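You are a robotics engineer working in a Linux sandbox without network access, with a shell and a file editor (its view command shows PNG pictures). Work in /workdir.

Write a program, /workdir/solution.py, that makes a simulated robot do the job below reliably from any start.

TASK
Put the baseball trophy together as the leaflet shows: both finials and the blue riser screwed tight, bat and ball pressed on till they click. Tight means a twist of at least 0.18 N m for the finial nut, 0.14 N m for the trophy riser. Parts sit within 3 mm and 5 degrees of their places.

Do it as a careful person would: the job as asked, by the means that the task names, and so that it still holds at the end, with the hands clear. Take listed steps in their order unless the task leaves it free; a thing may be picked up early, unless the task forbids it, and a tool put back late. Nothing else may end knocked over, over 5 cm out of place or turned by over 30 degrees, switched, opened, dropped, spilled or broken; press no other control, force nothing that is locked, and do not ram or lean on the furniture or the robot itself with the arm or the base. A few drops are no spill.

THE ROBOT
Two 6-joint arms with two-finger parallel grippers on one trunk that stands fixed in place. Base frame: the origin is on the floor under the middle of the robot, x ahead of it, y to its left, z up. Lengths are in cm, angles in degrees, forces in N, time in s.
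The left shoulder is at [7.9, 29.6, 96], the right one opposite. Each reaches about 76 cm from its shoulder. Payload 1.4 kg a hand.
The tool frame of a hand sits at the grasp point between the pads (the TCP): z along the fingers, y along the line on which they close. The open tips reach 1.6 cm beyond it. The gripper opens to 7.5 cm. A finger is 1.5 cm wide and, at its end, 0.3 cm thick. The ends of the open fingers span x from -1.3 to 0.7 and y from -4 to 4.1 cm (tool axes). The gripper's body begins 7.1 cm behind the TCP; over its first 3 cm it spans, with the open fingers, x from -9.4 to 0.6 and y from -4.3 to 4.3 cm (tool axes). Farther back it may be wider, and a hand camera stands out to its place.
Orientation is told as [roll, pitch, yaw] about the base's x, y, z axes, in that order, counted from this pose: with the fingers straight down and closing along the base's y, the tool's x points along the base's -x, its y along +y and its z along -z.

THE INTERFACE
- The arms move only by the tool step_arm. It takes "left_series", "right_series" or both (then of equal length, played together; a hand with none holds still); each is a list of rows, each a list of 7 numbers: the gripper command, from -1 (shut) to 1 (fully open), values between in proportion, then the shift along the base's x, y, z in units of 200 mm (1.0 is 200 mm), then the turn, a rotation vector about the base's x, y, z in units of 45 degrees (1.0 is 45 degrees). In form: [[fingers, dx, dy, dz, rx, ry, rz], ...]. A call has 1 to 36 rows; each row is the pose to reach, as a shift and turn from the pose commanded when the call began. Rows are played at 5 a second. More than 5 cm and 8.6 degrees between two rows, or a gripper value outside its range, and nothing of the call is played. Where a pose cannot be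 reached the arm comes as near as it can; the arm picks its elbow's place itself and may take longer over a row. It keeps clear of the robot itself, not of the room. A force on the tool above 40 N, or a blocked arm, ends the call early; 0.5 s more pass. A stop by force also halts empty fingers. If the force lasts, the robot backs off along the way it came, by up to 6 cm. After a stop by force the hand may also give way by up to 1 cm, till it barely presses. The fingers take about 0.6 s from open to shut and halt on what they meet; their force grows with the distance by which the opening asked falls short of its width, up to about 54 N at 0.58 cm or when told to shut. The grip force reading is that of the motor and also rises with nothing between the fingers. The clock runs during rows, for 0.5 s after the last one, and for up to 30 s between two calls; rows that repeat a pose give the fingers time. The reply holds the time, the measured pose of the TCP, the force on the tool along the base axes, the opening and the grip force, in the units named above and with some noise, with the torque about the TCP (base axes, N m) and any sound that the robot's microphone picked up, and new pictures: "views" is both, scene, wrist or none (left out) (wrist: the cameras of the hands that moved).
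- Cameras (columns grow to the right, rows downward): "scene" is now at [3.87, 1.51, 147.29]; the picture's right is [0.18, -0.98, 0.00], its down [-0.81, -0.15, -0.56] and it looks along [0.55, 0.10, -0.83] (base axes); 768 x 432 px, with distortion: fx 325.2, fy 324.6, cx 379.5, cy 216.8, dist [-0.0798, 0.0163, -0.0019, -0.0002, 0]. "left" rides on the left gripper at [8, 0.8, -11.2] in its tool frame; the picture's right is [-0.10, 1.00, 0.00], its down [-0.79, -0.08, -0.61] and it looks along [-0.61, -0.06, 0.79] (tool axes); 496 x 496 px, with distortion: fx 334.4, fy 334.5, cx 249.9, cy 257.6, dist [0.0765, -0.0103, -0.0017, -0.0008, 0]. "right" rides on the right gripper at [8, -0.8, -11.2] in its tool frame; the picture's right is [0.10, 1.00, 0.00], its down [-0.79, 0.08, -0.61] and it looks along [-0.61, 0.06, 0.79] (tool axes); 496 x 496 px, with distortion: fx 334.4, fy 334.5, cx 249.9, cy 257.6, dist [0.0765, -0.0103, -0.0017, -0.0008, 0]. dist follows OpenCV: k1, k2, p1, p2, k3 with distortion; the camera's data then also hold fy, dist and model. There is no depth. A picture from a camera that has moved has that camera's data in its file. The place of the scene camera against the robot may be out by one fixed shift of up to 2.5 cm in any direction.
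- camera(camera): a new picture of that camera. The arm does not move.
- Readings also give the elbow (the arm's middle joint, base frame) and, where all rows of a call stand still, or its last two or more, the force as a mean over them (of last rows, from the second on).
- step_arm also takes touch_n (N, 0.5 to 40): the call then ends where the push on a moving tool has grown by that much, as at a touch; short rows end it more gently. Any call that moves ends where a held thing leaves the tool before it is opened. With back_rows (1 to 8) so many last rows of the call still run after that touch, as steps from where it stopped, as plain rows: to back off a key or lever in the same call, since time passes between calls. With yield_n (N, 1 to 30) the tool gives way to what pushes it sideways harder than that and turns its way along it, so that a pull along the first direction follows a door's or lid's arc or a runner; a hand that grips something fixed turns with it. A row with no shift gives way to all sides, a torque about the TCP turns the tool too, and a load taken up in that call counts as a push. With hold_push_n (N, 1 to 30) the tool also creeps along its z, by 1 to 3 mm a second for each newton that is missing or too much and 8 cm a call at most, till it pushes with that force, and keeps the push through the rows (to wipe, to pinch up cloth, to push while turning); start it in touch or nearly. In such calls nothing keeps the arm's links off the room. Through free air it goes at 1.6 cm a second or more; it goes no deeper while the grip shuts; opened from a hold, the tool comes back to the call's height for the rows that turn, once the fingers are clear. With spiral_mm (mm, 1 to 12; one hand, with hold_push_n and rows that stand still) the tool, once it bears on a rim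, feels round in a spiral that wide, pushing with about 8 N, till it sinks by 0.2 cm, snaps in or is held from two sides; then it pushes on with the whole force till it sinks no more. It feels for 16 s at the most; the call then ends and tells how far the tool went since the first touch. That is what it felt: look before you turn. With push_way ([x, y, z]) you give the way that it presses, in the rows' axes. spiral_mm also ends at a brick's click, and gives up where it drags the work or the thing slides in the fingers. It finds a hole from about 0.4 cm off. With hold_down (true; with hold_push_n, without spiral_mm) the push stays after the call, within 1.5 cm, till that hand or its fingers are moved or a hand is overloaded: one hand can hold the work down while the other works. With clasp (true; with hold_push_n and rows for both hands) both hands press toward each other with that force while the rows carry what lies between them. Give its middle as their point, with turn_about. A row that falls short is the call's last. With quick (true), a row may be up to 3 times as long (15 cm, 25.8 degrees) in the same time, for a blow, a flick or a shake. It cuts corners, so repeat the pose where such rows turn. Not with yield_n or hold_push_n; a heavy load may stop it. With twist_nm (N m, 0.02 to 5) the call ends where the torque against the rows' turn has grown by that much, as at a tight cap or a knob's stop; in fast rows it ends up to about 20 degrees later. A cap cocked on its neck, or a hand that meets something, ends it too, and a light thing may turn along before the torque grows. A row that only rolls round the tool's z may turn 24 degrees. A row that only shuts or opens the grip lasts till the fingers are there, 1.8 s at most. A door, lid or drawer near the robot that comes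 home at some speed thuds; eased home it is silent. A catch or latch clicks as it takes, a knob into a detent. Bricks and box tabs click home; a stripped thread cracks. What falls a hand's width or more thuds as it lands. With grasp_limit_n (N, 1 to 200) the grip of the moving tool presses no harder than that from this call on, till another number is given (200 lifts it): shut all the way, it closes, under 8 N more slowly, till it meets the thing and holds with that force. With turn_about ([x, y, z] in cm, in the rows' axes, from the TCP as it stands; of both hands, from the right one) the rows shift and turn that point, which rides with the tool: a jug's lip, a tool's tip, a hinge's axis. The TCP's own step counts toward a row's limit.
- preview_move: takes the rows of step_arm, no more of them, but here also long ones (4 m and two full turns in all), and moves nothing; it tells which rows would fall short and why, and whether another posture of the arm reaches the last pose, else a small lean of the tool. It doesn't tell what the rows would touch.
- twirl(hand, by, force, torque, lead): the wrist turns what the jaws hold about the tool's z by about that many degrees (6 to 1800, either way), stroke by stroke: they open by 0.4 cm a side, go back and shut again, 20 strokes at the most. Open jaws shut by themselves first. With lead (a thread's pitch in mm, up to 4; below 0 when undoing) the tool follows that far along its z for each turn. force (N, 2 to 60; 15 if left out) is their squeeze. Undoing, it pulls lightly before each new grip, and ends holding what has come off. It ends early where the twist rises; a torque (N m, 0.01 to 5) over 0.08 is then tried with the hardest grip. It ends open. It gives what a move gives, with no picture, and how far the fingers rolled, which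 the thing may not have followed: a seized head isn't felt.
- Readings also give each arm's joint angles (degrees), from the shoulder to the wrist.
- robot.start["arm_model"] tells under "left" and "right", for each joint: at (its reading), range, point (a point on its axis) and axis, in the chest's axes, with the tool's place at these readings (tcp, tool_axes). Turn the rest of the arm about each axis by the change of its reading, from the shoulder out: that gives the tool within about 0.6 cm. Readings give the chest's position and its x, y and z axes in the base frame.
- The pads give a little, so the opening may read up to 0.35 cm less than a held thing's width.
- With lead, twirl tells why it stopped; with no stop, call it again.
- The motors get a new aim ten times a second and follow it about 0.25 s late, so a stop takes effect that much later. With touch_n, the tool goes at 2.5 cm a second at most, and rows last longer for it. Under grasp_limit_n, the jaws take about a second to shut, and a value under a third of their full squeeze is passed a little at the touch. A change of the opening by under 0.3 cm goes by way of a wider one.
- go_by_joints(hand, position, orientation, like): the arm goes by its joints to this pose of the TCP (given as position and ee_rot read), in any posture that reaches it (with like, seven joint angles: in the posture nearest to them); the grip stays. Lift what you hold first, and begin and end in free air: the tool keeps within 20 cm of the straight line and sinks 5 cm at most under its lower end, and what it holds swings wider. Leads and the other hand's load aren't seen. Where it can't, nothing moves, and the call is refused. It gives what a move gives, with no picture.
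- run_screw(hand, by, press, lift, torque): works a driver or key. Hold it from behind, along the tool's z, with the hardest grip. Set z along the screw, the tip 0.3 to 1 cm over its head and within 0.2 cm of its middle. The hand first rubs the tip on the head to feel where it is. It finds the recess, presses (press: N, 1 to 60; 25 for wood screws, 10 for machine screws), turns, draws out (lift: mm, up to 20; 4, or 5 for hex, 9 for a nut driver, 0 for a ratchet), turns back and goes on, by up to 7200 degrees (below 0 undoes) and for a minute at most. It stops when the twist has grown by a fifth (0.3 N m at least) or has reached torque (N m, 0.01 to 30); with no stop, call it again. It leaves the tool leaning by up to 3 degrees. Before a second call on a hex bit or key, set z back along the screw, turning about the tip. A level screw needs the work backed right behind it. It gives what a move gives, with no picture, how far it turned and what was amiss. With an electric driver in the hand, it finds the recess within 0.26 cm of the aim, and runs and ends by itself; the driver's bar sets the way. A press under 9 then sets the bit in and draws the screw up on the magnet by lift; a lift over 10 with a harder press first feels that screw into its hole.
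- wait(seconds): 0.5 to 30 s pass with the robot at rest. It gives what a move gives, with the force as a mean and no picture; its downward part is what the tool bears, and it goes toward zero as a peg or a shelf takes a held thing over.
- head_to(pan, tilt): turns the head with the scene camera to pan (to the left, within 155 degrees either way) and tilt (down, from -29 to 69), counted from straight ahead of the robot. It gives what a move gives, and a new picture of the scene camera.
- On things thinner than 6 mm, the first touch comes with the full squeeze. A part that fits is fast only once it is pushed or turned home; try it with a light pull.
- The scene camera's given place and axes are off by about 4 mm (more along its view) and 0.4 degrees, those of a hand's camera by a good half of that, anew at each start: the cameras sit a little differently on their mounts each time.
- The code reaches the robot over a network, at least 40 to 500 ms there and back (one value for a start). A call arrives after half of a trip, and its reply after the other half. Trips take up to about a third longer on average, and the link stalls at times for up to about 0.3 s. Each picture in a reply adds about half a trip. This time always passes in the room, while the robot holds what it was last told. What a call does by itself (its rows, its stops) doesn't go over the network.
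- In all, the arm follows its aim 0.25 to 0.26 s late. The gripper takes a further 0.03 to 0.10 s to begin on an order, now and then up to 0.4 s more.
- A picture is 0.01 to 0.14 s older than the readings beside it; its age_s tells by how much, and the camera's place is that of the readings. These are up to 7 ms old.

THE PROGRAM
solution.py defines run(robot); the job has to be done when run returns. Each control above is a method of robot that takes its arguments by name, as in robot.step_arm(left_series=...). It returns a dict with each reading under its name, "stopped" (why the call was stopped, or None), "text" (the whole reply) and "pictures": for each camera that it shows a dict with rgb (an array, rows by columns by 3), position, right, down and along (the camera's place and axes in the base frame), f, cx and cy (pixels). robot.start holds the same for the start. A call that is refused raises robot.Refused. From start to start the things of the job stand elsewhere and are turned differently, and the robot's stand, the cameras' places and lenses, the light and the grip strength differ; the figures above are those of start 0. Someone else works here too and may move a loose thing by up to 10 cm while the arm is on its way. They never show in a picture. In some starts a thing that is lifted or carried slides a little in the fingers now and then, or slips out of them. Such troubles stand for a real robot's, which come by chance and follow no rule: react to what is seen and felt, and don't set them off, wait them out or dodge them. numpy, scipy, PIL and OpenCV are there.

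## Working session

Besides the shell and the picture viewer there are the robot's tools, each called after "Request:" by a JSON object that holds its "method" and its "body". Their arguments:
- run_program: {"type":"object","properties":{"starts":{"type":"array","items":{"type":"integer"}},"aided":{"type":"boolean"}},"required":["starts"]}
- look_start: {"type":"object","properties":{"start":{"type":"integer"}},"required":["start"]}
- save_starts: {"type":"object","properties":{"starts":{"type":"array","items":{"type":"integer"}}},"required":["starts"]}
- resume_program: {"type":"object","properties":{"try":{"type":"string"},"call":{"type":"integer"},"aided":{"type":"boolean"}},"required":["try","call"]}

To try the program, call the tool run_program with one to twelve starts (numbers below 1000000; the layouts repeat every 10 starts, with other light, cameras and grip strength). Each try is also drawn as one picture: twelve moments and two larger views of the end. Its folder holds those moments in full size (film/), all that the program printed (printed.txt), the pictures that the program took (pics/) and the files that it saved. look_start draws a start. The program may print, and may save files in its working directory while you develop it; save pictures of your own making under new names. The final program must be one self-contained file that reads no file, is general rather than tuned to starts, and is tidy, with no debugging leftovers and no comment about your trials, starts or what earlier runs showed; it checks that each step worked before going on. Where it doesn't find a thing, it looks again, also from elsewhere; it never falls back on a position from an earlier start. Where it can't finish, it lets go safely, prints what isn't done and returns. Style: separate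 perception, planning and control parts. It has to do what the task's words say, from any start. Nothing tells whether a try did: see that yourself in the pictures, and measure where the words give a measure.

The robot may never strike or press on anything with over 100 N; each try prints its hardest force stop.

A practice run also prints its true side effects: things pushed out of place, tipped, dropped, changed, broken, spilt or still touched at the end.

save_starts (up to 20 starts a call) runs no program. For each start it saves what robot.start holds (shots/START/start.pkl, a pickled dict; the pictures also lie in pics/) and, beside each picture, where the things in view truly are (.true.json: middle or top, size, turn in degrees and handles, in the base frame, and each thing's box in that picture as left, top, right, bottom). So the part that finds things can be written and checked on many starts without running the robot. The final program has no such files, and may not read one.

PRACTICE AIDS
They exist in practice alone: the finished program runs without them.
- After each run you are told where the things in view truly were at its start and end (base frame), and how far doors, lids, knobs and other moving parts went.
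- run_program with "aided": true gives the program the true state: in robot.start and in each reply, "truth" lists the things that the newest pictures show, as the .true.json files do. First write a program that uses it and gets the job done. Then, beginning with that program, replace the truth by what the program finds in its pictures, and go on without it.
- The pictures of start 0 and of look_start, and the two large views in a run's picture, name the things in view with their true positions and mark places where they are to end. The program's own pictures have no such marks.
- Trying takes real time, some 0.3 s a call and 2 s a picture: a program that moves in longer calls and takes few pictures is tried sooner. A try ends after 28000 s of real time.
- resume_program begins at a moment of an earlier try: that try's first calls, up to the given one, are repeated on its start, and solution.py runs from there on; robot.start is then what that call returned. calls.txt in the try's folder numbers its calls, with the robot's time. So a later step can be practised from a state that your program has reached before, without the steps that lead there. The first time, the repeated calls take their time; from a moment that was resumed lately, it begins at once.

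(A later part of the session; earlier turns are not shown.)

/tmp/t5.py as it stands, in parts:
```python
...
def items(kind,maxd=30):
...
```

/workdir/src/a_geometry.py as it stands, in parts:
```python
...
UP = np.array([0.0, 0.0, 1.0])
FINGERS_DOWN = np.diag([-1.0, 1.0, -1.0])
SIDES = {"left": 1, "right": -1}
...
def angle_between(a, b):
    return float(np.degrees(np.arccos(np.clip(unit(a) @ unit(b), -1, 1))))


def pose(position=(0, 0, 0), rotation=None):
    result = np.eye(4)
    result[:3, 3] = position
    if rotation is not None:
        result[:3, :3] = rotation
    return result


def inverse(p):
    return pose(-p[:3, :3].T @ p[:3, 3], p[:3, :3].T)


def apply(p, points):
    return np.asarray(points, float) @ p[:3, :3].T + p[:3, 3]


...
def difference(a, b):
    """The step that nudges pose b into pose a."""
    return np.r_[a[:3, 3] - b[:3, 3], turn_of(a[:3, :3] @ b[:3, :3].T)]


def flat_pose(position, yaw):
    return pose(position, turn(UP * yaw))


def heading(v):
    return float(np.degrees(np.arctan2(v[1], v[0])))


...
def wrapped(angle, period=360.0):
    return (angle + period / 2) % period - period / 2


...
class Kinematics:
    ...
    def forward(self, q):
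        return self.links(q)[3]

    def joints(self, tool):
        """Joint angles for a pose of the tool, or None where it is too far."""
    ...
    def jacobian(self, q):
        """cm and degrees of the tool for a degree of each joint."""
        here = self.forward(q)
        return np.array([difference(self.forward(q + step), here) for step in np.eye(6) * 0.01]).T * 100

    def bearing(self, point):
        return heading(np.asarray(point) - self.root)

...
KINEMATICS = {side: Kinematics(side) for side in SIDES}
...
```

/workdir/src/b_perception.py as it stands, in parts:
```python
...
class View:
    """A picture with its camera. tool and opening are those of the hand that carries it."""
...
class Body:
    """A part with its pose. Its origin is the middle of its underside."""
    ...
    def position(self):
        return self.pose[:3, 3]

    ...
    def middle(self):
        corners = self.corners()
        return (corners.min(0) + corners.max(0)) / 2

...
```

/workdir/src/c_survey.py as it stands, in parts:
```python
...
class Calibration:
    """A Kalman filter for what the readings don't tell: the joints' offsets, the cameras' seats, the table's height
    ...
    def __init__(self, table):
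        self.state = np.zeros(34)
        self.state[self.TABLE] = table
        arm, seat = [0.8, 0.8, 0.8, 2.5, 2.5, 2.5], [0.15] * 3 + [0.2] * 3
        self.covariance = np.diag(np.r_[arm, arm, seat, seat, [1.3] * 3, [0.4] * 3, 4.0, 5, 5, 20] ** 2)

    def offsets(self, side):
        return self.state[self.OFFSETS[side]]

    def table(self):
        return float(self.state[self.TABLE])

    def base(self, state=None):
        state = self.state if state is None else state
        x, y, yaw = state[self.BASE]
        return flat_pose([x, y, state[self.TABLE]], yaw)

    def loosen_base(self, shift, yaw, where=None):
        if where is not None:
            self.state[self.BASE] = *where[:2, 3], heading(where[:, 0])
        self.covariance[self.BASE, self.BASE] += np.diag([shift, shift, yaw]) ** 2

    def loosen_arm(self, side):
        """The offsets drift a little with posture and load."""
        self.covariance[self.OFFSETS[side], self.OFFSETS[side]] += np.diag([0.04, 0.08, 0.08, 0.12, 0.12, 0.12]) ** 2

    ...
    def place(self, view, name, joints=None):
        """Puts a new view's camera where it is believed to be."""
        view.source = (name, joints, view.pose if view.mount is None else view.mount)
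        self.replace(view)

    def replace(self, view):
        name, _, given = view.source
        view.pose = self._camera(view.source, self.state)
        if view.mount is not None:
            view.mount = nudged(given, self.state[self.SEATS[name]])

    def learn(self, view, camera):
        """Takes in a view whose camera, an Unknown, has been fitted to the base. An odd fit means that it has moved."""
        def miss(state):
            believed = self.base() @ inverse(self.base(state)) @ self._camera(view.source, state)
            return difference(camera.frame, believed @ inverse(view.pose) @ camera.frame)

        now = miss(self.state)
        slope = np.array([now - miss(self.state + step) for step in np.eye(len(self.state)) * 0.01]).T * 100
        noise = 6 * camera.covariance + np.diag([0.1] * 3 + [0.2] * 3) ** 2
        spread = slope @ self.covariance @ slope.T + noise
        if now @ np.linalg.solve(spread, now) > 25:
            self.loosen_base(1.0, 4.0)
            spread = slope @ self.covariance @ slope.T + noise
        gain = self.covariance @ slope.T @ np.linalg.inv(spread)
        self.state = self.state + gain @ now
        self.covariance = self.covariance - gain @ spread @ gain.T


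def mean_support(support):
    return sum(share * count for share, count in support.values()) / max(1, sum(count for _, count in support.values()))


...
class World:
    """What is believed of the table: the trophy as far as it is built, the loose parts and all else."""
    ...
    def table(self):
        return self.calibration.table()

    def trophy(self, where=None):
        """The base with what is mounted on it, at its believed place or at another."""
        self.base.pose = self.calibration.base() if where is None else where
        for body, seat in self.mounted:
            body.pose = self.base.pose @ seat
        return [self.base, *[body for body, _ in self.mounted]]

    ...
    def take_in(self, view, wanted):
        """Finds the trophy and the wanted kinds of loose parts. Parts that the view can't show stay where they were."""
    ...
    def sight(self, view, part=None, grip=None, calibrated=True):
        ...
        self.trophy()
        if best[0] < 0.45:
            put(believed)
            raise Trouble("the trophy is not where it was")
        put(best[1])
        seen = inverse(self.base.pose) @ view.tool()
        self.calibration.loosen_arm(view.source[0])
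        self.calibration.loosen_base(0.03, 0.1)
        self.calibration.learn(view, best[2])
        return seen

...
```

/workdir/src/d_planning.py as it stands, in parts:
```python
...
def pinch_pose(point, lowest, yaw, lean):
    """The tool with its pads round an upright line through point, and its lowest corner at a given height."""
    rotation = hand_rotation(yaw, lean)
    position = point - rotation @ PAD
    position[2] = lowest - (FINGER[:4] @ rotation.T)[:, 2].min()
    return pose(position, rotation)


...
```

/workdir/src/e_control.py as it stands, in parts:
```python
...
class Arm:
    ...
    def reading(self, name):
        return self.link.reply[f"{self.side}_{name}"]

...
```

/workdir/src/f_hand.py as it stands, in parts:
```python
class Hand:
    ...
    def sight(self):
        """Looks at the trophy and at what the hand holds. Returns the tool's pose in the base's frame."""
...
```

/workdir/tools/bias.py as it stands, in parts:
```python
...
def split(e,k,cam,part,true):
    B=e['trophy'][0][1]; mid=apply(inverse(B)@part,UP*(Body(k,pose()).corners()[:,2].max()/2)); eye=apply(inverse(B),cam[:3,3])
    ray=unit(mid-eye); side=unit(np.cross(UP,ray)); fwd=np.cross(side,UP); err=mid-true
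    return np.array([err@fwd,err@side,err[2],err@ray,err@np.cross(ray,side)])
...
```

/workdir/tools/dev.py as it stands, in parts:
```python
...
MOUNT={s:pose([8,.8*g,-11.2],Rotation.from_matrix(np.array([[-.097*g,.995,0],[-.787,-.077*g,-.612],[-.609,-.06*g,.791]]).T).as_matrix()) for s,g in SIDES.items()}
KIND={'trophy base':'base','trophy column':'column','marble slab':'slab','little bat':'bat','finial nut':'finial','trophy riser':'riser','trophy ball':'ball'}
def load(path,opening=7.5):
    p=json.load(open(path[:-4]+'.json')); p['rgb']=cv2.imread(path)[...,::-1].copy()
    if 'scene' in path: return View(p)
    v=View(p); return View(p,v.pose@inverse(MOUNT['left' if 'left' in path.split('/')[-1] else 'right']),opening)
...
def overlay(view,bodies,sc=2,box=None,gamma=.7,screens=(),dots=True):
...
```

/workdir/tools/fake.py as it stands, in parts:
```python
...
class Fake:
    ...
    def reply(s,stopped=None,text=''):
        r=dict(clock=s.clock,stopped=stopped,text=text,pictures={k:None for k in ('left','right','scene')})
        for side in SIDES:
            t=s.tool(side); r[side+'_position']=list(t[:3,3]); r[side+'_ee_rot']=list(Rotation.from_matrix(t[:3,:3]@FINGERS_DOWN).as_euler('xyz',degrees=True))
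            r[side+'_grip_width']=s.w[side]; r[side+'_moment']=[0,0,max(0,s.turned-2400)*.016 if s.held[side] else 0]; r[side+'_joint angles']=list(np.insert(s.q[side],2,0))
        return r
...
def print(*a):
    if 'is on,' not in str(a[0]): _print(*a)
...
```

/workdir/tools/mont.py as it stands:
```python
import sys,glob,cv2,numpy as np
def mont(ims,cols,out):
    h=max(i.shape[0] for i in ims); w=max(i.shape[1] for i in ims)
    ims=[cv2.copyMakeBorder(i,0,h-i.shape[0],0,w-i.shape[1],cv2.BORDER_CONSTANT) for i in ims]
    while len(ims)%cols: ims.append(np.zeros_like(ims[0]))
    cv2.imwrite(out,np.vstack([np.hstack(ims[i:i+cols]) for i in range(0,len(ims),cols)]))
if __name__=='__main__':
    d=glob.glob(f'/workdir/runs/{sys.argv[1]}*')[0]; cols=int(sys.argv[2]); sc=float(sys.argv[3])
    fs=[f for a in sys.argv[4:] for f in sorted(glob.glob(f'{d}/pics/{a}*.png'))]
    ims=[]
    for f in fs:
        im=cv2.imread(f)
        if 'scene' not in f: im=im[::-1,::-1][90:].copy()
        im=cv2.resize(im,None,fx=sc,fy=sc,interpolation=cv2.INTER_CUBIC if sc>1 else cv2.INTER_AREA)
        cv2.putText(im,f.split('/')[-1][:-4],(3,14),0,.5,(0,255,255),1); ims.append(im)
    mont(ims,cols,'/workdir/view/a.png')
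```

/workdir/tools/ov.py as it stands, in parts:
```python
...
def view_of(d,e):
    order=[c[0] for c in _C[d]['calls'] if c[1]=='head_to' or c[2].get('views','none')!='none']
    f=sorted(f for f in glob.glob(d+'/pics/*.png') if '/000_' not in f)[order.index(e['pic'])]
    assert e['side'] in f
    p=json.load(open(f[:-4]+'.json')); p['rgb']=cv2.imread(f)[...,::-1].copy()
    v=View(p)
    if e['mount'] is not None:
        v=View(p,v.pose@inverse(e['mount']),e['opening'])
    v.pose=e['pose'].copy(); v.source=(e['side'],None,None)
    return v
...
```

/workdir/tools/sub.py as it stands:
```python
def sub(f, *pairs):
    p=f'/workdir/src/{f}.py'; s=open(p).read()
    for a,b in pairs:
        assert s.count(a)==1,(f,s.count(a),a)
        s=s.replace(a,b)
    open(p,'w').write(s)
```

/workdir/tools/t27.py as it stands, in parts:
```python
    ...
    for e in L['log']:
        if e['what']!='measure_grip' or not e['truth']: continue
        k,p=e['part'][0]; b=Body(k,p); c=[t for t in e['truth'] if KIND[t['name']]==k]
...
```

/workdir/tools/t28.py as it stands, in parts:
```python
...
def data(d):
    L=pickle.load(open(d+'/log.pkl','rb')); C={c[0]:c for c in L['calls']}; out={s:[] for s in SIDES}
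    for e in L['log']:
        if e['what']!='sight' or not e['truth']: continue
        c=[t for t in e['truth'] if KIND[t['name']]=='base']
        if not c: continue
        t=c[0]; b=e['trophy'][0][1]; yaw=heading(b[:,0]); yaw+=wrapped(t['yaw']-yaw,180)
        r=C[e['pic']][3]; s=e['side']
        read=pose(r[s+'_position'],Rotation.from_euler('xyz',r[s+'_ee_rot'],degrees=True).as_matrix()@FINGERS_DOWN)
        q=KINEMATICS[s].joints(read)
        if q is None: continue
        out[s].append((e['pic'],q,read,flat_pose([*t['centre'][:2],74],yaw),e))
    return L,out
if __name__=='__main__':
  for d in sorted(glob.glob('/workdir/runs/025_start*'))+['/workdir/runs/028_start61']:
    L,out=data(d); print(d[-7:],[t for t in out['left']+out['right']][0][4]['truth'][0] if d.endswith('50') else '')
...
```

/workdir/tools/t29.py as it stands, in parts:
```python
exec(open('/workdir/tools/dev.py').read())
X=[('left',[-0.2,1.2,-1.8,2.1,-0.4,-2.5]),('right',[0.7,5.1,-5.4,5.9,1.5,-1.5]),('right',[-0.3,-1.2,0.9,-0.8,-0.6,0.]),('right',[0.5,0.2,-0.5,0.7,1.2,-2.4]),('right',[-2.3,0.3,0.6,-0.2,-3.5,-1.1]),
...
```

```bash
cd /workdir && cp -r src old/src_pre030 && python3 - <<'EOF'
exec(open('/workdir/tools/sub.py').read())
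sub('c_survey',
("""        arm, seat = [0.8, 0.8, 0.8, 2.5, 2.5, 2.5], [0.15] * 3 + [0.2] * 3
        self.covariance = np.diag(np.r_[arm, arm, seat, seat, [1.3] * 3, [0.4] * 3, 4.0, 5, 5, 20] ** 2)
""",
"""        seat = [0.15] * 3 + [0.2] * 3
        others = np.diag(np.r_[seat, seat, [1.3] * 3, [0.4] * 3, 4.0, 5, 5, 20] ** 2)
        self.covariance = block_diag(*map(self._likely_offsets, KINEMATICS.values()), others)

    @staticmethod
    def _likely_offsets(kinematics):
        \"\"\"Each joint may be degrees off, but together they leave the fingertips within millimetres of their reading.\"\"\"
        at_rest = kinematics.joints(pose(kinematics.root + [28, 0, -5], FINGERS_DOWN))
        shifts = kinematics.jacobian(at_rest)[:3]
        return np.linalg.inv(np.eye(6) / 3.0 ** 2 + shifts.T @ shifts / 0.35 ** 2)
"""),
("""    def learn(self, view, camera):""","""    def learn(self, view, camera, doubt=1.0):"""),
("""        noise = 6 * camera.covariance + np.diag([0.1] * 3 + [0.2] * 3) ** 2
""","""        noise = doubt ** 2 * (6 * camera.covariance + np.diag([0.1] * 3 + [0.2] * 3) ** 2)
"""),
("""        self.calibration.learn(view, best[2])
""","""        self.calibration.learn(view, best[2], doubt=1.0 if calibrated or best[0] > 0.78 else 6.0)
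"""))
EOF
cat > tools/t30.py <<'EOF'
import sys,glob
SRC=sys.argv[1]
exec(open('/workdir/tools/dev.py').read().replace('/workdir/src/',SRC+'/'))
def rd(r,s): return pose(r[s+'_position'],Rotation.from_euler('xyz',r[s+'_ee_rot'],degrees=True).as_matrix()@FINGERS_DOWN)
allE=[]
for d in sorted(glob.glob('/workdir/runs/025_start*')+glob.glob('/workdir/runs/024_start4[1245]')+glob.glob('/workdir/runs/028_start*')):
    L=pickle.load(open(d+'/log.pkl','rb')); C={c[0]:c for c in L['calls']}
    order=[c for c in L['calls'] if c[1]=='head_to' or c[2].get('views','none')!='none']; files=sorted(f for f in glob.glob(d+'/pics/*.png') if '/000_' not in f)
    cal=Calibration(75.); W=World(cal); n=0
    for c,f in list(zip(order,files))[:5]:
        p=json.load(open(f[:-4]+'.json')); p['rgb']=cv2.imread(f)[...,::-1].copy()
        if c[1]=='head_to':
            v=View(p); cal.place(v,'scene'); W.take_in(v,[]); n+=1
            if n==2: break
        else:
            s='left' if 'left' in f.split('/')[-1] else 'right'; t=rd(c[3],s); v=View(p,t,c[3][s+'_grip_width']); cal.place(v,s,KINEMATICS[s].joints(t)); W.sight(v,calibrated=False)
    tb=[t for t in L['log'][0]['truth'] if KIND[t['name']]=='base'][0]; E=[]
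    for e in L['log']:
        if e['what']!='measure_grip' or not e['truth'] or e['side']!=s: continue
        k,p=e['part'][0]; b=Body(k,p); c=[t for t in e['truth'] if KIND[t['name']]==k]
        if not c: continue
        err=np.array(min(c,key=lambda t:np.linalg.norm(np.array(t['centre'])-b.middle()))['centre'])-b.middle()
        q=KINEMATICS[s].joints(rd(C[e['pic']][3],s))
        if np.linalg.norm(err)>4 or q is None: continue
        E.append((e['pose']@inverse(e['mount']))[:3,3]+err-KINEMATICS[s].forward(q+cal.offsets(s))[:3,3])
    E=np.array(E); be=np.r_[np.array(tb['centre'][:2])-cal.base()[:2,3],74-cal.table()]; rel=np.linalg.norm(E-be,axis=1); allE.append([np.linalg.norm(be),np.median(rel),np.percentile(rel,95)])
    print(d[-11:],s,'base',be,'tcp-base med',np.median(E-be,0),'p95',np.percentile(rel,95).round(2),'off',cal.offsets(s).round(1),flush=True)
print(np.mean(allE,0),np.max(allE,0))
EOF
(timeout 500 python3 tools/t30.py /workdir/old/src_pre030 > /tmp/v0.txt 2>&1 &) ; timeout 500 python3 tools/t30.py /workdir/src > /tmp/v1.txt 2>&1; sleep 5; cat /tmp/v0.txt /tmp/v1.txt
```

```text
024_start41 right base [ 2.31  0.73 -0.26] tcp-base med [-0.02 -0.1   0.09] p95 0.83 off [-0.2  0.1  0.9  4.7  1.5 -2.2]
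024_start42 left base [-0.47  0.57 -0.44] tcp-base med [-0.11  0.04 -0.31] p95 0.54 off [ 0.6 -0.6 -0.  -0.9  0.1  0.1]
024_start44 right base [ 0.2  -0.84  0.58] tcp-base med [ 0.1   0.2  -0.22] p95 0.7 off [-0.7  0.6  0.4  0.3 -3.2  0.5]
024_start45 right base [-0.39  0.23 -0.19] tcp-base med [ 0.21  0.32 -0.23] p95 0.9 off [-0.1 -0.9 -0.   0.1  1.7 -1.1]
025_start50 left base [ 0.34 -0.12  0.18] tcp-base med [ 0.08 -0.01 -0.07] p95 0.56 off [-0.2  0.1 -0.   1.6 -0.2 -2.3]
025_start51 right base [ 2.19  0.42 -0.33] tcp-base med [-0.03 -0.07  0.07] p95 0.64 off [ 0.1  0.1  0.4  5.2  1.5 -2.2]
025_start52 left base [-0.7  -0.05  0.09] tcp-base med [-0.04  0.11 -0.22] p95 0.36 off [-0.2 -0.1  0.  -1.2  0.4  0.4]
025_start53 left base [-0.5   0.08 -0.17] tcp-base med [ 0.04  0.21 -0.31] p95 0.65 off [ 0.4 -0.4  0.1 -1.6  0.  -0.9]
025_start54 right base [ 0.77 -0.98 -0.04] tcp-base med [-0.12  0.21 -0.09] p95 0.59 off [-0.5  0.1  0.5  0.9 -3.   0.6]
025_start55 right base [0.08 0.33 0.05] tcp-base med [-0.11  0.04 -0.08] p95 0.48 off [ 0.2 -0.5  0.9 -1.   2.1 -0.2]
025_start56 left base [-0.39  0.17  0.01] tcp-base med [-0.08 -0.06 -0.09] p95 0.46 off [ 0.1 -0.3  0.1 -1.  -0.7 -1.7]
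025_start57 left base [ 0.4  -0.28  0.21] tcp-base med [ 0.22  0.07 -0.08] p95 0.58 off [ 0.4  0.2 -0.   1.9  2.6  1.4]
025_start58 left base [0.88 0.3  0.32] tcp-base med [-0.12 -0.21 -0.01] p95 0.9 off [-0.1  0.3 -0.2  2.7 -0.6 -2.7]
025_start59 left base [-0.04 -0.49 -0.33] tcp-base med [0.09 0.12 0.03] p95 0.48 off [ 0.3 -0.5  0.   0.2  1.9 -1.1]
028_start61 right base [2.46 1.35 0.02] tcp-base med [-0.14 -0.51 -0.01] p95 1.19 off [ 0.1  0.1  1.2  5.   1.9 -1.5]
028_start64 right base [ 0.87 -0.59  0.31] tcp-base med [ 0.08  0.25 -0.11] p95 0.77 off [-0.7 -0.3  0.7  1.  -3.2  0.7]
028_start65 right base [-0.55  0.06  0.16] tcp-base med [ 0.18  0.34 -0.14] p95 0.8 off [-0.3 -0.4 -0.  -0.5  1.6 -1.3]
[1.02 0.32 0.67] [2.81 0.55 1.19]
024_start41 right base [ 1.94 -0.03 -0.34] tcp-base med [-0.05  0.19  0.31] p95 0.64 off [ 0.7  1.5 -0.3  4.5  1.6 -2.1]
024_start42 left base [-0.32  0.16 -0.07] tcp-base med [-0.15  0.03 -0.42] p95 0.65 off [ 0.2 -0.8  0.9 -1.4  0.2  0.5]
024_start44 right base [-0.5  -0.13  0.49] tcp-base med [ 0.29 -0.08 -0.3 ] p95 0.71 off [-1.7  1.  -0.4  0.8 -3.3  0.3]
024_start45 right base [0.09 0.16 0.16] tcp-base med [ 0.05  0.04 -0.12] p95 0.65 off [ 0.8 -0.8  0.9 -0.7  2.1 -0.6]
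025_start50 left base [0.02 0.17 0.44] tcp-base med [-0.03 -0.1  -0.24] p95 0.58 off [-0.   1.2 -1.2  1.7 -0.1 -2.2]
025_start51 right base [ 1.19 -1.23 -0.35] tcp-base med [-0.69  1.08  0.64] p95 1.75 off [ 0.6  4.  -3.3  5.1  1.1 -2.3]
025_start52 left base [-0.43 -0.07  0.15] tcp-base med [-0.07  0.12 -0.37] p95 0.51 off [ 0.  -0.7  0.8 -1.4  0.5  0.5]
025_start53 left base [-0.05 -0.23 -0.35] tcp-base med [-0.04  0.34 -0.43] p95 1.1 off [ 0.5 -1.6  1.5 -1.8  0.2 -0.9]
025_start54 right base [ 0.07 -0.27  0.02] tcp-base med [ 0.1  -0.09 -0.16] p95 0.58 off [-1.6  0.6 -0.   1.  -3.1  0.5]
025_start55 right base [0.54 0.04 0.07] tcp-base med [-0.23 -0.01 -0.12] p95 0.65 off [ 0.9 -0.9  1.4 -1.2  2.1 -0.1]
025_start56 left base [-0.17 -0.02 -0.04] tcp-base med [-0.08 -0.02 -0.06] p95 0.49 off [-0.1 -0.9  0.8 -1.2 -0.8 -1.7]
025_start57 left base [0.3  0.57 0.55] tcp-base med [-0.04 -0.15 -0.17] p95 0.71 off [ 1.2  1.4 -1.2  1.9  2.7  1.6]
025_start58 left base [0.01 0.6  0.74] tcp-base med [ 0.01 -0.09 -0.13] p95 0.95 off [ 0.5  2.  -2.1  2.5  0.5 -1.2]
025_start59 left base [ 0.3   0.27 -0.24] tcp-base med [-0.04 -0.08  0.06] p95 0.5 off [ 1.2 -0.7  0.6 -0.3  2.  -1. ]
028_start61 right base [ 1.45 -0.37 -0.31] tcp-base med [-0.12  0.47  0.78] p95 1.27 off [ 0.9  2.5 -1.   4.3  1.7 -1.7]
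028_start64 right base [0.21 0.25 0.42] tcp-base med [ 0.34 -0.08 -0.17] p95 0.82 off [-1.8  0.   0.5  0.8 -3.3  0.5]
028_start65 right base [-0.17 -0.25  0.3 ] tcp-base med [-0.02  0.2  -0.13] p95 0.59 off [ 0.9 -0.4  0.3 -0.7  2.2 -0.7]
[0.71 0.44 0.77] [1.97 1.44 1.75]
```

```bash
cd /workdir && cat > tools/t31.py <<'EOF'
import sys,glob
exec(open('/workdir/tools/dev.py').read())
def rd(r,s): return pose(r[s+'_position'],Rotation.from_euler('xyz',r[s+'_ee_rot'],degrees=True).as_matrix()@FINGERS_DOWN)
_fit=fit; SUP=[]
def fit(*a,**k):
    r=_fit(*a,**k); SUP.append(round(mean_support(r),2)); return r
ims=[]
for d in ['/workdir/runs/024_start41','/workdir/runs/025_start51','/workdir/runs/028_start61']:
    L=pickle.load(open(d+'/log.pkl','rb')); C={c[0]:c for c in L['calls']}
    order=[c for c in L['calls'] if c[1]=='head_to' or c[2].get('views','none')!='none']; files=sorted(f for f in glob.glob(d+'/pics/*.png') if '/000_' not in f)
    cal=Calibration(75.); W=World(cal); n=0; tb=[t for t in L['log'][0]['truth'] if KIND[t['name']]=='base'][0]
    for c,f in list(zip(order,files))[:5]:
        p=json.load(open(f[:-4]+'.json')); p['rgb']=cv2.imread(f)[...,::-1].copy(); SUP.clear(); ex=''
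        if c[1]=='head_to':
            v=View(p); cal.place(v,'scene'); W.take_in(v,[]); n+=1
        else:
            s='left' if 'left' in f.split('/')[-1] else 'right'; t=rd(c[3],s); v=View(p,t,c[3][s+'_grip_width']); q=KINEMATICS[s].joints(t); cal.place(v,s,q); seen=W.sight(v,calibrated=False)
            yaw=heading(W.base.pose[:,0]); B=flat_pose([*tb['centre'][:2],74],yaw+wrapped(tb['yaw']-yaw,180))
            ex=f'q {q.round()} true-read {difference(B@seen,t)} off {cal.offsets(s).round(1)}'
            ims.append(overlay(v,W.trophy(),1.2))
        print(d[-7:],c[0],SUP,np.r_[np.array(tb['centre'][:2])-cal.base()[:2,3],74-cal.table()],ex)
mont(ims,3,'/workdir/view/a.png')
EOF
timeout 200 python3 tools/t31.py
```

```text
start41 3 [0.51, 0.6, 0.46, 0.4, 0.84, 0.83, 0.86] [0.16 0.45 0.16] 
start41 5 [0.36, 0.93] [ 0.92 -0.66 -1.26] q [ 28. -23. 157.   3.  91.   1.] true-read [ 0.88 -0.98 -1.93 -4.99  3.82  0.82] off [ 1.3  4.4 -3.9  5.   2.4 -1.2]
start41 7 [0.64, 0.91] [ 0.97  0.42 -0.86] q [  2.  -9. 141.  19.  49. -54.] true-read [ 0.55  0.28 -1.39 -2.45  4.03  1.23] off [ 0.5  3.4 -3.2  5.3  1.2 -2.3]
start41 9 [0.35, 0.51, 0.92] [ 1.94 -0.03 -0.34] q [ 51.  -7. 134.  26. 118.  53.] true-read [ 1.27 -1.78 -1.34 -6.6   2.26  1.27] off [ 0.7  1.5 -0.3  4.5  1.6 -2.1]
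start41 11 [0.88, 0.88] [ 1.94 -0.03 -0.34] 
start51 3 [0.78, 0.87, 0.86] [ 0.98 -1.28 -0.18] 
start51 5 [0.45, 0.75] [ 0.24 -1.48 -0.51] q [ 31.  12. 104.  52.  90.   1.] true-read [ 0.28 -1.26 -0.52 -4.22  3.6   2.  ] off [ 0.8  1.5 -1.3  1.7  1.  -1. ]
start51 7 [0.77] [ 0.31 -1.   -0.54] q [  2.  -7. 141.  18.  50. -54.] true-read [ 0.2  -0.09 -1.35 -2.58  4.15  1.27] off [ 1.2  2.2 -1.9  2.6  1.7 -0.4]
start51 9 [0.55, 0.42, 0.89] [ 1.19 -1.23 -0.35] q [ 51.  -6. 134.  25. 118.  51.] true-read [ 0.98 -1.7  -1.15 -6.7   2.93  1.08] off [ 0.6  4.  -3.3  5.1  1.1 -2.3]
start51 11 [0.85, 0.85] [ 1.19 -1.23 -0.35] 
start61 3 [0.56, 0.7, 0.41, 0.42, 0.68, 0.73, 0.8] [1.24 0.27 0.5 ] 
start61 5 [0.45, 0.64, 0.41, 0.4, 0.23] [ 0.55 -0.68 -0.26] q [ 29.  10. 108.  50.  90.   1.] true-read [ 1.12 -0.34 -0.14 -6.24  6.77  0.85] off [ 0.7  2.2 -1.9  2.5  1.2 -0.4]
start61 7 [0.47, 0.61, 0.85] [ 0.49 -0.14 -0.65] q [ -1. -11. 145.  16.  49. -58.] true-read [ 0.22 -0.01 -1.58 -2.33  4.53  1.02] off [ 1.8  3.2 -2.6  3.8  2.7  0.1]
start61 9 [0.41, 0.43, 0.89] [ 1.45 -0.37 -0.31] q [ 51.  -9. 136.  25. 118.  54.] true-read [ 1.   -1.63 -1.3  -6.5   2.77  0.9 ] off [ 0.9  2.5 -1.   4.3  1.7 -1.7]
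start61 11 [0.82, 0.81] [ 1.45 -0.37 -0.31] 
```

```bash
cd /workdir && cat > tools/t32.py <<'EOF'
import sys,glob
exec(open('/workdir/tools/dev.py').read())
import copy,types
def rd(r,s): return pose(r[s+'_position'],Rotation.from_euler('xyz',r[s+'_ee_rot'],degrees=True).as_matrix()@FINGERS_DOWN)
def prior(s0,sp,r=28,z=-5,extra=0):
    def f(K):
        J=K.jacobian(K.joints(pose(K.root+[r,0,z],FINGERS_DOWN)))[:3]
        return np.linalg.inv(np.diag(1/np.array(s0,float)**2)+J.T@J/sp**2)
    return staticmethod(f)
V={'old':prior([.8,.8,.8,2.5,2.5,2.5],1e3),'new':prior([3]*6,.35),'mid':prior([1.5,2,2,3,2.5,2.5],.6),'wide':prior([2,3,3,3,3,3],1.0)}
RES={k:[] for k in V}
for d in sorted(glob.glob('/workdir/runs/025_start*')+glob.glob('/workdir/runs/024_start4*')+['/workdir/runs/028_start61']):
    L=pickle.load(open(d+'/log.pkl','rb')); C={c[0]:c for c in L['calls']}
    f=sorted(f for f in glob.glob(d+'/pics/*.png') if '/000_' not in f)[0]; p=json.load(open(f[:-4]+'.json')); p['rgb']=cv2.imread(f)[...,::-1].copy(); line=d[-7:]
    cal0=Calibration(75.); W=World(cal0); v=View(p); cal0.place(v,'scene'); W.take_in(v,[])
    for name,pr in V.items():
        cal=copy.deepcopy(cal0); cal.covariance[:12,:12]=block_diag(*[pr.__func__(K) for K in KINEMATICS.values()]); E=[]; tb=None; last=None; prevwhat=None
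        for e in L['log']:
            c=[t for t in e['truth'] if KIND[t['name']]=='base']
            if e['side']=='scene' or not e['truth']: continue
            s=e['side']; t=rd(C[e['pic']][3],s); q=KINEMATICS[s].joints(t)
            if q is None: continue
            if e['what']=='sight' and c:
                b=e['trophy'][0][1]; tb=np.r_[c[0]['centre'][:2],74]
                if last is not None and (np.linalg.norm((b-last)[:2,3])>1.5 or abs(wrapped(heading(b[:,0])-heading(last[:,0])))>3): cal.loosen_base(3,10,flat_pose(cal.base()[:3,3]+(b-last)[:3,3],heading(b[:,0])))
                last=b; given=json.load(open(sorted(glob.glob(d+f'/pics/000_{s}.json'))[0])) if 0 else None
                v=types.SimpleNamespace(source=(s,q,MOUNT[s]),pose=cal.base()@inverse(b)@e['pose'])
                cam=types.SimpleNamespace(frame=pose((v.pose@inverse(MOUNT[s]))[:3,3]),covariance=np.diag([.03,.03,.03,.1,.1,.1])**2)
                cal.loosen_arm(s); cal.loosen_base(.03,.1); cal.learn(v,cam)
            if e['what'] in('measure_grip','locate') and tb is not None:
                k,pp=e['part'][0]; b=Body(k,pp); c=[t for t in e['truth'] if KIND[t['name']]==k]
                if not c: continue
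                err=np.array(min(c,key=lambda t:np.linalg.norm(np.array(t['centre'])-b.middle()))['centre'])-b.middle()
                if np.linalg.norm(err)>4 or b.position[2]>77.5+0*1 and e['what']!='locate' and np.linalg.norm((b.position-tb)[:2])<9: continue
                E.append((e['pose']@inverse(e['mount']))[:3,3]+err-KINEMATICS[s].forward(q+cal.offsets(s))[:3,3]-(tb-cal.base()[:3,3]))
        E=np.array(E); n=np.linalg.norm(E,axis=1); RES[name].append([np.median(n),n.max(),abs(E[:,2]).max()]); line+=f' | {name} {np.median(n):.2f} {n.max():.2f} z{abs(E[:,2]).max():.2f}'
    print(line,flush=True)
for k,r in RES.items(): print(k,np.mean(r,0),np.max(r,0))
EOF
timeout 550 python3 tools/t32.py
```

```text
start40 | old 0.34 1.21 z0.81 | new 0.38 1.13 z0.77 | mid 0.39 1.21 z0.80 | wide 0.40 1.30 z0.81
start41 | old 0.79 2.34 z0.75 | new 0.87 2.37 z0.72 | mid 0.78 2.38 z0.74 | wide 0.76 2.40 z0.75
start42 | old 0.33 0.85 z0.68 | new 0.37 0.88 z0.88 | mid 0.36 0.87 z0.87 | wide 0.41 1.01 z0.94
start43 | old 0.43 1.01 z0.49 | new 0.39 1.17 z0.50 | mid 0.39 1.12 z0.49 | wide 0.39 1.14 z0.50
start44 | old 0.59 2.39 z0.93 | new 0.53 2.15 z0.83 | mid 0.60 2.33 z0.90 | wide 0.64 2.46 z0.93
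start45 | old 0.45 1.06 z0.30 | new 0.46 1.20 z0.38 | mid 0.37 1.10 z0.28 | wide 0.48 1.14 z0.37
start46 | old 0.19 0.69 z0.26 | new 0.16 0.63 z0.28 | mid 0.16 0.67 z0.27 | wide 0.16 0.67 z0.26
start47 | old 0.43 0.85 z0.58 | new 0.37 1.09 z0.56 | mid 0.37 0.96 z0.58 | wide 0.37 0.95 z0.59
start48 | old 0.23 0.83 z0.64 | new 0.26 0.89 z0.54 | mid 0.24 0.90 z0.59 | wide 0.30 0.96 z0.61
start49 | old 0.36 0.69 z0.60 | new 0.28 0.81 z0.61 | mid 0.23 0.73 z0.61 | wide 0.22 0.74 z0.61
start50 | old 0.36 1.13 z0.81 | new 0.41 1.13 z0.79 | mid 0.43 1.13 z0.80 | wide 0.44 1.13 z0.81
start51 | old 0.78 2.73 z0.86 | new 0.83 2.53 z0.90 | mid 0.71 2.69 z0.85 | wide 0.73 2.76 z0.87
start52 | old 0.29 0.59 z0.31 | new 0.30 0.57 z0.42 | mid 0.29 0.58 z0.36 | wide 0.30 0.58 z0.35
start53 | old 0.44 1.17 z0.70 | new 0.43 1.21 z0.67 | mid 0.45 1.20 z0.68 | wide 0.44 1.23 z0.69
start54 | old 0.56 1.06 z0.98 | new 0.57 1.01 z0.89 | mid 0.57 1.12 z1.00 | wide 0.57 1.23 z1.09
start55 | old 0.32 0.72 z0.56 | new 0.30 0.77 z0.54 | mid 0.29 0.74 z0.56 | wide 0.33 0.74 z0.57
start56 | old 0.43 1.66 z0.95 | new 0.39 1.21 z0.98 | mid 0.42 1.44 z0.96 | wide 0.42 1.56 z0.96
start57 | old 0.45 0.75 z0.48 | new 0.43 0.91 z0.46 | mid 0.44 0.78 z0.47 | wide 0.42 0.77 z0.48
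start58 | old 0.39 1.18 z1.03 | new 0.47 1.20 z1.00 | mid 0.44 1.20 z1.02 | wide 0.42 1.21 z1.03
start59 | old 0.30 0.68 z0.51 | new 0.34 0.96 z0.52 | mid 0.29 0.82 z0.52 | wide 0.32 0.81 z0.51
start61 | old 1.14 2.03 z1.17 | new 1.49 1.76 z1.03 | mid 1.06 1.87 z1.11 | wide 1.14 1.98 z1.15
old [0.46 1.22 0.69] [1.14 2.73 1.17]
new [0.48 1.22 0.68] [1.49 2.53 1.03]
mid [0.44 1.23 0.69] [1.06 2.69 1.11]
wide [0.46 1.27 0.71] [1.14 2.76 1.15]
```

```bash
cd /workdir && cp old/src_pre030/c_survey.py src/c_survey.py && python3 - <<'EOF'
exec(open('/workdir/tools/sub.py').read())
sub('c_survey',
("""    def learn(self, view, camera):""","""    def learn(self, view, camera, doubt=1.0):"""),
("""        noise = 6 * camera.covariance + np.diag([0.1] * 3 + [0.2] * 3) ** 2
""","""        noise = doubt ** 2 * (6 * camera.covariance + np.diag([0.1] * 3 + [0.2] * 3) ** 2)
"""),
("""        self.calibration.learn(view, best[2])
""","""        self.calibration.learn(view, best[2], doubt=1.0 if calibrated or best[0] > 0.75 else 3.0)
"""))
EOF
timeout 500 python3 tools/t30.py /workdir/src | cut -c1-150
```

```text
024_start41 right base [ 2.31  0.73 -0.26] tcp-base med [-0.02 -0.1   0.09] p95 0.83 off [-0.2  0.1  0.9  4.7  1.5 -2.2]
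024_start42 left base [-0.69  0.41  0.2 ] tcp-base med [ 0.06  0.02 -0.19] p95 0.43 off [ 0.3  0.1  0.3 -1.8  0.2  0.7]
024_start44 right base [ 0.2  -0.84  0.58] tcp-base med [ 0.1   0.2  -0.22] p95 0.7 off [-0.7  0.6  0.4  0.3 -3.2  0.5]
024_start45 right base [-0.35  0.43  0.05] tcp-base med [ 0.18  0.12 -0.14] p95 0.71 off [ 0.  -0.6  0.3 -0.4  2.  -0.8]
025_start50 left base [ 0.34 -0.12  0.18] tcp-base med [ 0.08 -0.01 -0.07] p95 0.56 off [-0.2  0.1 -0.   1.6 -0.2 -2.3]
025_start51 right base [ 2.19  0.42 -0.33] tcp-base med [-0.03 -0.07  0.07] p95 0.64 off [ 0.1  0.1  0.4  5.2  1.5 -2.2]
025_start52 left base [-0.7  -0.05  0.09] tcp-base med [-0.04  0.11 -0.22] p95 0.36 off [-0.2 -0.1  0.  -1.2  0.4  0.4]
025_start53 left base [-0.5   0.06 -0.27] tcp-base med [ 0.02  0.21 -0.3 ] p95 0.65 off [ 0.4 -0.5  0.1 -1.5  0.  -1. ]
025_start54 right base [ 0.77 -0.98 -0.04] tcp-base med [-0.12  0.21 -0.09] p95 0.59 off [-0.5  0.1  0.5  0.9 -3.   0.6]
025_start55 right base [0.08 0.33 0.05] tcp-base med [-0.11  0.04 -0.08] p95 0.48 off [ 0.2 -0.5  0.9 -1.   2.1 -0.2]
025_start56 left base [-0.39  0.17  0.01] tcp-base med [-0.08 -0.06 -0.09] p95 0.46 off [ 0.1 -0.3  0.1 -1.  -0.7 -1.7]
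025_start57 left base [ 0.4  -0.28  0.21] tcp-base med [ 0.22  0.07 -0.08] p95 0.58 off [ 0.4  0.2 -0.   1.9  2.6  1.4]
025_start58 left base [0.63 0.23 0.5 ] tcp-base med [-0.01 -0.04 -0.07] p95 0.85 off [ 0.2  0.5 -0.2  2.2  0.2 -1.6]
025_start59 left base [-0.04 -0.49 -0.33] tcp-base med [0.09 0.12 0.03] p95 0.48 off [ 0.3 -0.5  0.   0.2  1.9 -1.1]
028_start61 right base [ 2.09  0.48 -0.27] tcp-base med [-0.24  0.26  0.35] p95 0.75 off [ 0.1  0.7  0.5  4.5  1.6 -1.9]
028_start64 right base [ 0.87 -0.59  0.31] tcp-base med [ 0.08  0.25 -0.11] p95 0.77 off [-0.7 -0.3  0.7  1.  -3.2  0.7]
028_start65 right base [-0.61  0.12  0.3 ] tcp-base med [ 0.19  0.25 -0.14] p95 0.68 off [-0.1 -0.2  0.  -0.6  2.1 -0.9]
[0.98 0.3  0.62] [2.44 0.61 0.85]
```

```bash
cd /workdir && cat > tools/t33.py <<'EOF'
import runpy
g=runpy.run_path('/workdir/tools/t22.py',run_name='x'); globals().update(g)
TR=np.array([4.8,33.3,92.2])
def trunk_room(tool):
    p=apply(tool,[[-4.4,0,-16.6],[-4.4,0,-7]]); p[:,1]=abs(p[:,1])
    return (np.linalg.norm(np.maximum(p-TR,0),axis=1)-[23.5,22.5]).min()
B=[(s,p) for s,p,w in bad if 'body' in w]
r=np.array([trunk_room(p) for s,p in B]); lean=np.array([angle_between(p[:3,2],-UP) for s,p in B]); z=np.array([p[2,3] for s,p in B]); y=np.array([p[1,3]*SIDES[s] for s,p in B])
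print(len(B),np.percentile(r,[5,25,50,75,90,95,99]))
for lo,hi in ((0,10),(10,20),(20,35),(35,60)):
    m=(lean>=lo)&(lean<hi); print(lo,hi,m.sum(),np.percentile(r[m],[5,25,50,75,90,100]))
for lo,hi in ((-40,-10),(-10,10),(10,25),(25,40),(40,70)):
    m=(y>=lo)&(y<hi); print('y',lo,hi,m.sum(),np.percentile(r[m],[5,25,50,75,90,100]))
# all rods of runs: upright screwing
for x in (26,28,30,32,34):
    print(x,[round(min(trunk_room(pinch_pose(np.array([x,yy,86.6]),87.2,KINEMATICS['right'].bearing([x,yy,0])+a,0)) for a in range(-111,112,12)),1) for yy in (-10,-20,-30,-40)])
EOF
timeout 100 python3 tools/t33.py; grep -h "station\|slid to" runs/02[458]*/trace.txt | grep -v "^$" | awk '{$1="";$2="";print}' | grep station | sort | uniq -c | sort -rn | head -30
```

```text
836 [-10.61  -7.79  -5.84  -3.44  -1.56  -0.58   0.33]
0 10 230 [-10.25  -7.46  -5.41  -4.41  -2.88  -0.1 ]
10 20 119 [-9.99 -7.85 -6.39 -4.13 -2.16  0.36]
20 35 235 [-11.24  -7.64  -4.68  -1.85  -0.67   1.06]
35 60 252 [-10.88  -7.97  -6.28  -3.91  -1.4    0.72]
      2   station ('left', array([45. , 25.5 , 73.82]))
      1   station ('right', array([ 42. , -33. , 74.43]))
      1   station ('right', array([ 42. , -30. , 74.44]))
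      1   station ('right', array([ 42. , -28.5 , 73.91]))
      1   station ('right', array([ 39. , -28.5 , 74.33]))
      1   station ('right', array([ 39. , -28.5 , 74.26]))
      1   station ('right', array([ 39. , -28.5 , 73.98]))
      1   station ('right', array([ 39. , -19.5 , 74.21]))
      1   station ('right', array([ 39. , -19.5 , 74.17]))
      1   station ('right', array([ 37.5 , -22.5 , 73.84]))
      1   station ('right', array([ 36. , -15. , 74.19]))
      1   station ('right', array([ 36. , -15. , 73.95]))
      1   station ('right', array([ 33. , -13.5 , 74.04]))
      1   station ('right', array([ 33. , -13.5 , 73.69]))
      1   station ('right', array([ 33. , -13.5 , 73.42]))
      1   station ('left', array([45. , 25.5 , 74.33]))
      1   station ('left', array([43.5 , 24. , 73.83]))
      1   station ('left', array([43.5 , 24. , 73.68]))
      1   station ('left', array([43.5 , 22.5 , 73.52]))
      1   station ('left', array([43.5 , 21. , 73.79]))
      1   station ('left', array([43.5 , 19.5 , 73.69]))
      1   station ('left', array([43.5 , 19.5 , 73.68]))
      1   station ('left', array([42. , 27. , 73.99]))
      1   station ('left', array([42. , 27. , 73.51]))Traceback (most recent call last):
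  File "/workdir/tools/t33.py", line 13, in <module>
    m=(y>=lo)&(y<hi); print('y',lo,hi,m.sum(),np.percentile(r[m],[5,25,50,75,90,100]))
                                              ~~~~~~~~~~~~~^^^^^^^^^^^^^^^^^^^^^^^^^^
    return _quantile_unchecked(
        a, q, axis, out, overwrite_input, method, keepdims, weights)
    return _ureduce(a,
                    func=_quantile_ureduce_func,
    ...<5 lines>...
                    overwrite_input=overwrite_input,
                    method=method)
    r = func(a, **kwargs)
    result = _quantile(arr,
                       quantiles=q,
    ...<2 lines>...
                       out=out,
                       weights=wgt)
    slices_having_nans = np.isnan(arr[-1, ...])
                                  ~~~^^^^^^^^^
IndexError: index -1 is out of bounds for axis 0 with size 0
```

```bash
cd /workdir && sed -n 55,80p runs/027_start65/calls.txt | cut -c1-260; cat runs/027_start65/printed.txt | head -30; cat > /tmp/q.py <<'EOF'
import pickle,numpy as np
np.set_printoptions(precision=1,suppress=True,linewidth=200)
L=pickle.load(open('/workdir/runs/028_start65/log.pkl','rb'))
for n,c,k,r in L['calls'][55:64]:
    rows=k.get('right_series'); print(n,c,len(rows) if rows else '',np.array(rows[-1])*[1,20,20,20,45,45,45] if rows else '',r['right_position'],r['right_ee_rot'],r['right_joint angles'],r['stopped'])
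    print('     ',[l[:330] for l in r['text'].splitlines() if 'reach' in l or 'short' in l or 'body' in l])
EOF
python3 /tmp/q.py
```

```text
55 143.3 s step_arm
56 148.1 s step_arm
57 149.4 s step_arm
58 150.9 s step_arm
59 153.0 s step_arm
60 155.0 s step_arm
61 159.1 s step_arm
62 160.5 s step_arm
63 161.6 s step_arm
64 162.9 s step_arm
65 164.0 s step_arm
66 165.4 s step_arm
67 166.3 s step_arm
68 167.7 s step_arm
69 168.6 s step_arm
70 169.9 s step_arm
71 170.9 s step_arm
72 172.2 s step_arm
73 173.1 s step_arm
74 174.4 s step_arm
75 175.3 s step_arm
76 176.7 s step_arm
77 177.6 s step_arm
78 178.9 s step_arm
79 179.9 s step_arm
80 181.2 s step_arm
the right arm was held up on its way
the right arm was held up on its way
the right arm was held up on its way
the right arm was held up on its way
the right arm was held up on its way
the right arm was held up on its way
the right arm was held up on its way
the right arm was held up on its way
not done: bat, column, column, slab, finial, finial, riser, ball
56 step_arm 6 [-0.3  0.9  0.7  6.5  1.4 -2.1  0.2] [37.38, -20.9, 83.88] [3.3, -13.3, -46.7] [14.6, 15.9, 0.0, 119.0, 35.8, 100.0, 60.2] None
      []
57 step_arm 22 [  1.  -11.   -3.4   1.4  -9.6 -27.6  58.1] [27.85, -23.76, 93.27] [7.7, -39.9, 3.4] [13.6, -39.2, 0.0, 147.7, 31.0, 88.9, 7.8] None
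      ["right hand out of reach, approached as far as the arm can: row 17 (row 17: the arm would meet the robot's body; short by 0.8 cm and 7.0 degrees)"]
58 step_arm 3 [1. 0. 0. 0. 0. 0. 0.] [27.87, -23.76, 93.27] [7.6, -40.0, 3.6] [13.6, -39.2, 0.0, 147.8, 30.9, 88.9, 7.7] None
      []
59 step_arm 9 [ 1.  -1.  -0.2 -6.2 -2.9 -3.8  6.6] [27.86, -23.76, 93.26] [7.6, -40.0, 3.6] [13.6, -39.2, 0.0, 147.8, 30.9, 88.9, 7.7] None
      ["right hand out of reach, approached as far as the arm can: row 2 (row 2: the arm would meet the robot's body; short by 1.1 cm and 5.0 degrees)"]
60 step_arm 3 [1. 0. 0. 0. 0. 0. 0.] [27.86, -23.76, 93.24] [7.6, -40.0, 3.6] [13.6, -39.3, 0.0, 147.8, 30.9, 88.9, 7.7] None
      []
61 step_arm 9 [ 1.  -1.  -0.5 -6.2 -2.8 -3.8  5.7] [27.85, -23.76, 93.23] [7.6, -39.9, 3.6] [13.6, -39.3, 0.0, 147.8, 30.9, 88.9, 7.7] None
      ["right hand out of reach, approached as far as the arm can: row 2 (row 2: the arm would meet the robot's body; short by 1.0 cm and 5.0 degrees)"]
62 step_arm 3 [1. 0. 0. 0. 0. 0. 0.] [27.84, -23.76, 93.22] [7.6, -39.9, 3.6] [13.6, -39.3, 0.0, 147.9, 30.9, 88.9, 7.7] None
      []
63 step_arm 21 [  1.   -5.2 -27.9   6.8   7.9  30.2 -56.1] [22.75, -51.43, 99.48] [2.0, -11.5, -50.9] [-53.2, -0.9, 0.0, 101.3, 68.2, 87.5, -2.2] None
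      []
64 head_to   [22.73, -51.46, 99.54] [2.0, -11.5, -50.9] [-53.2, -0.9, 0.0, 101.1, 68.4, 87.5, -2.3] None
      []
```

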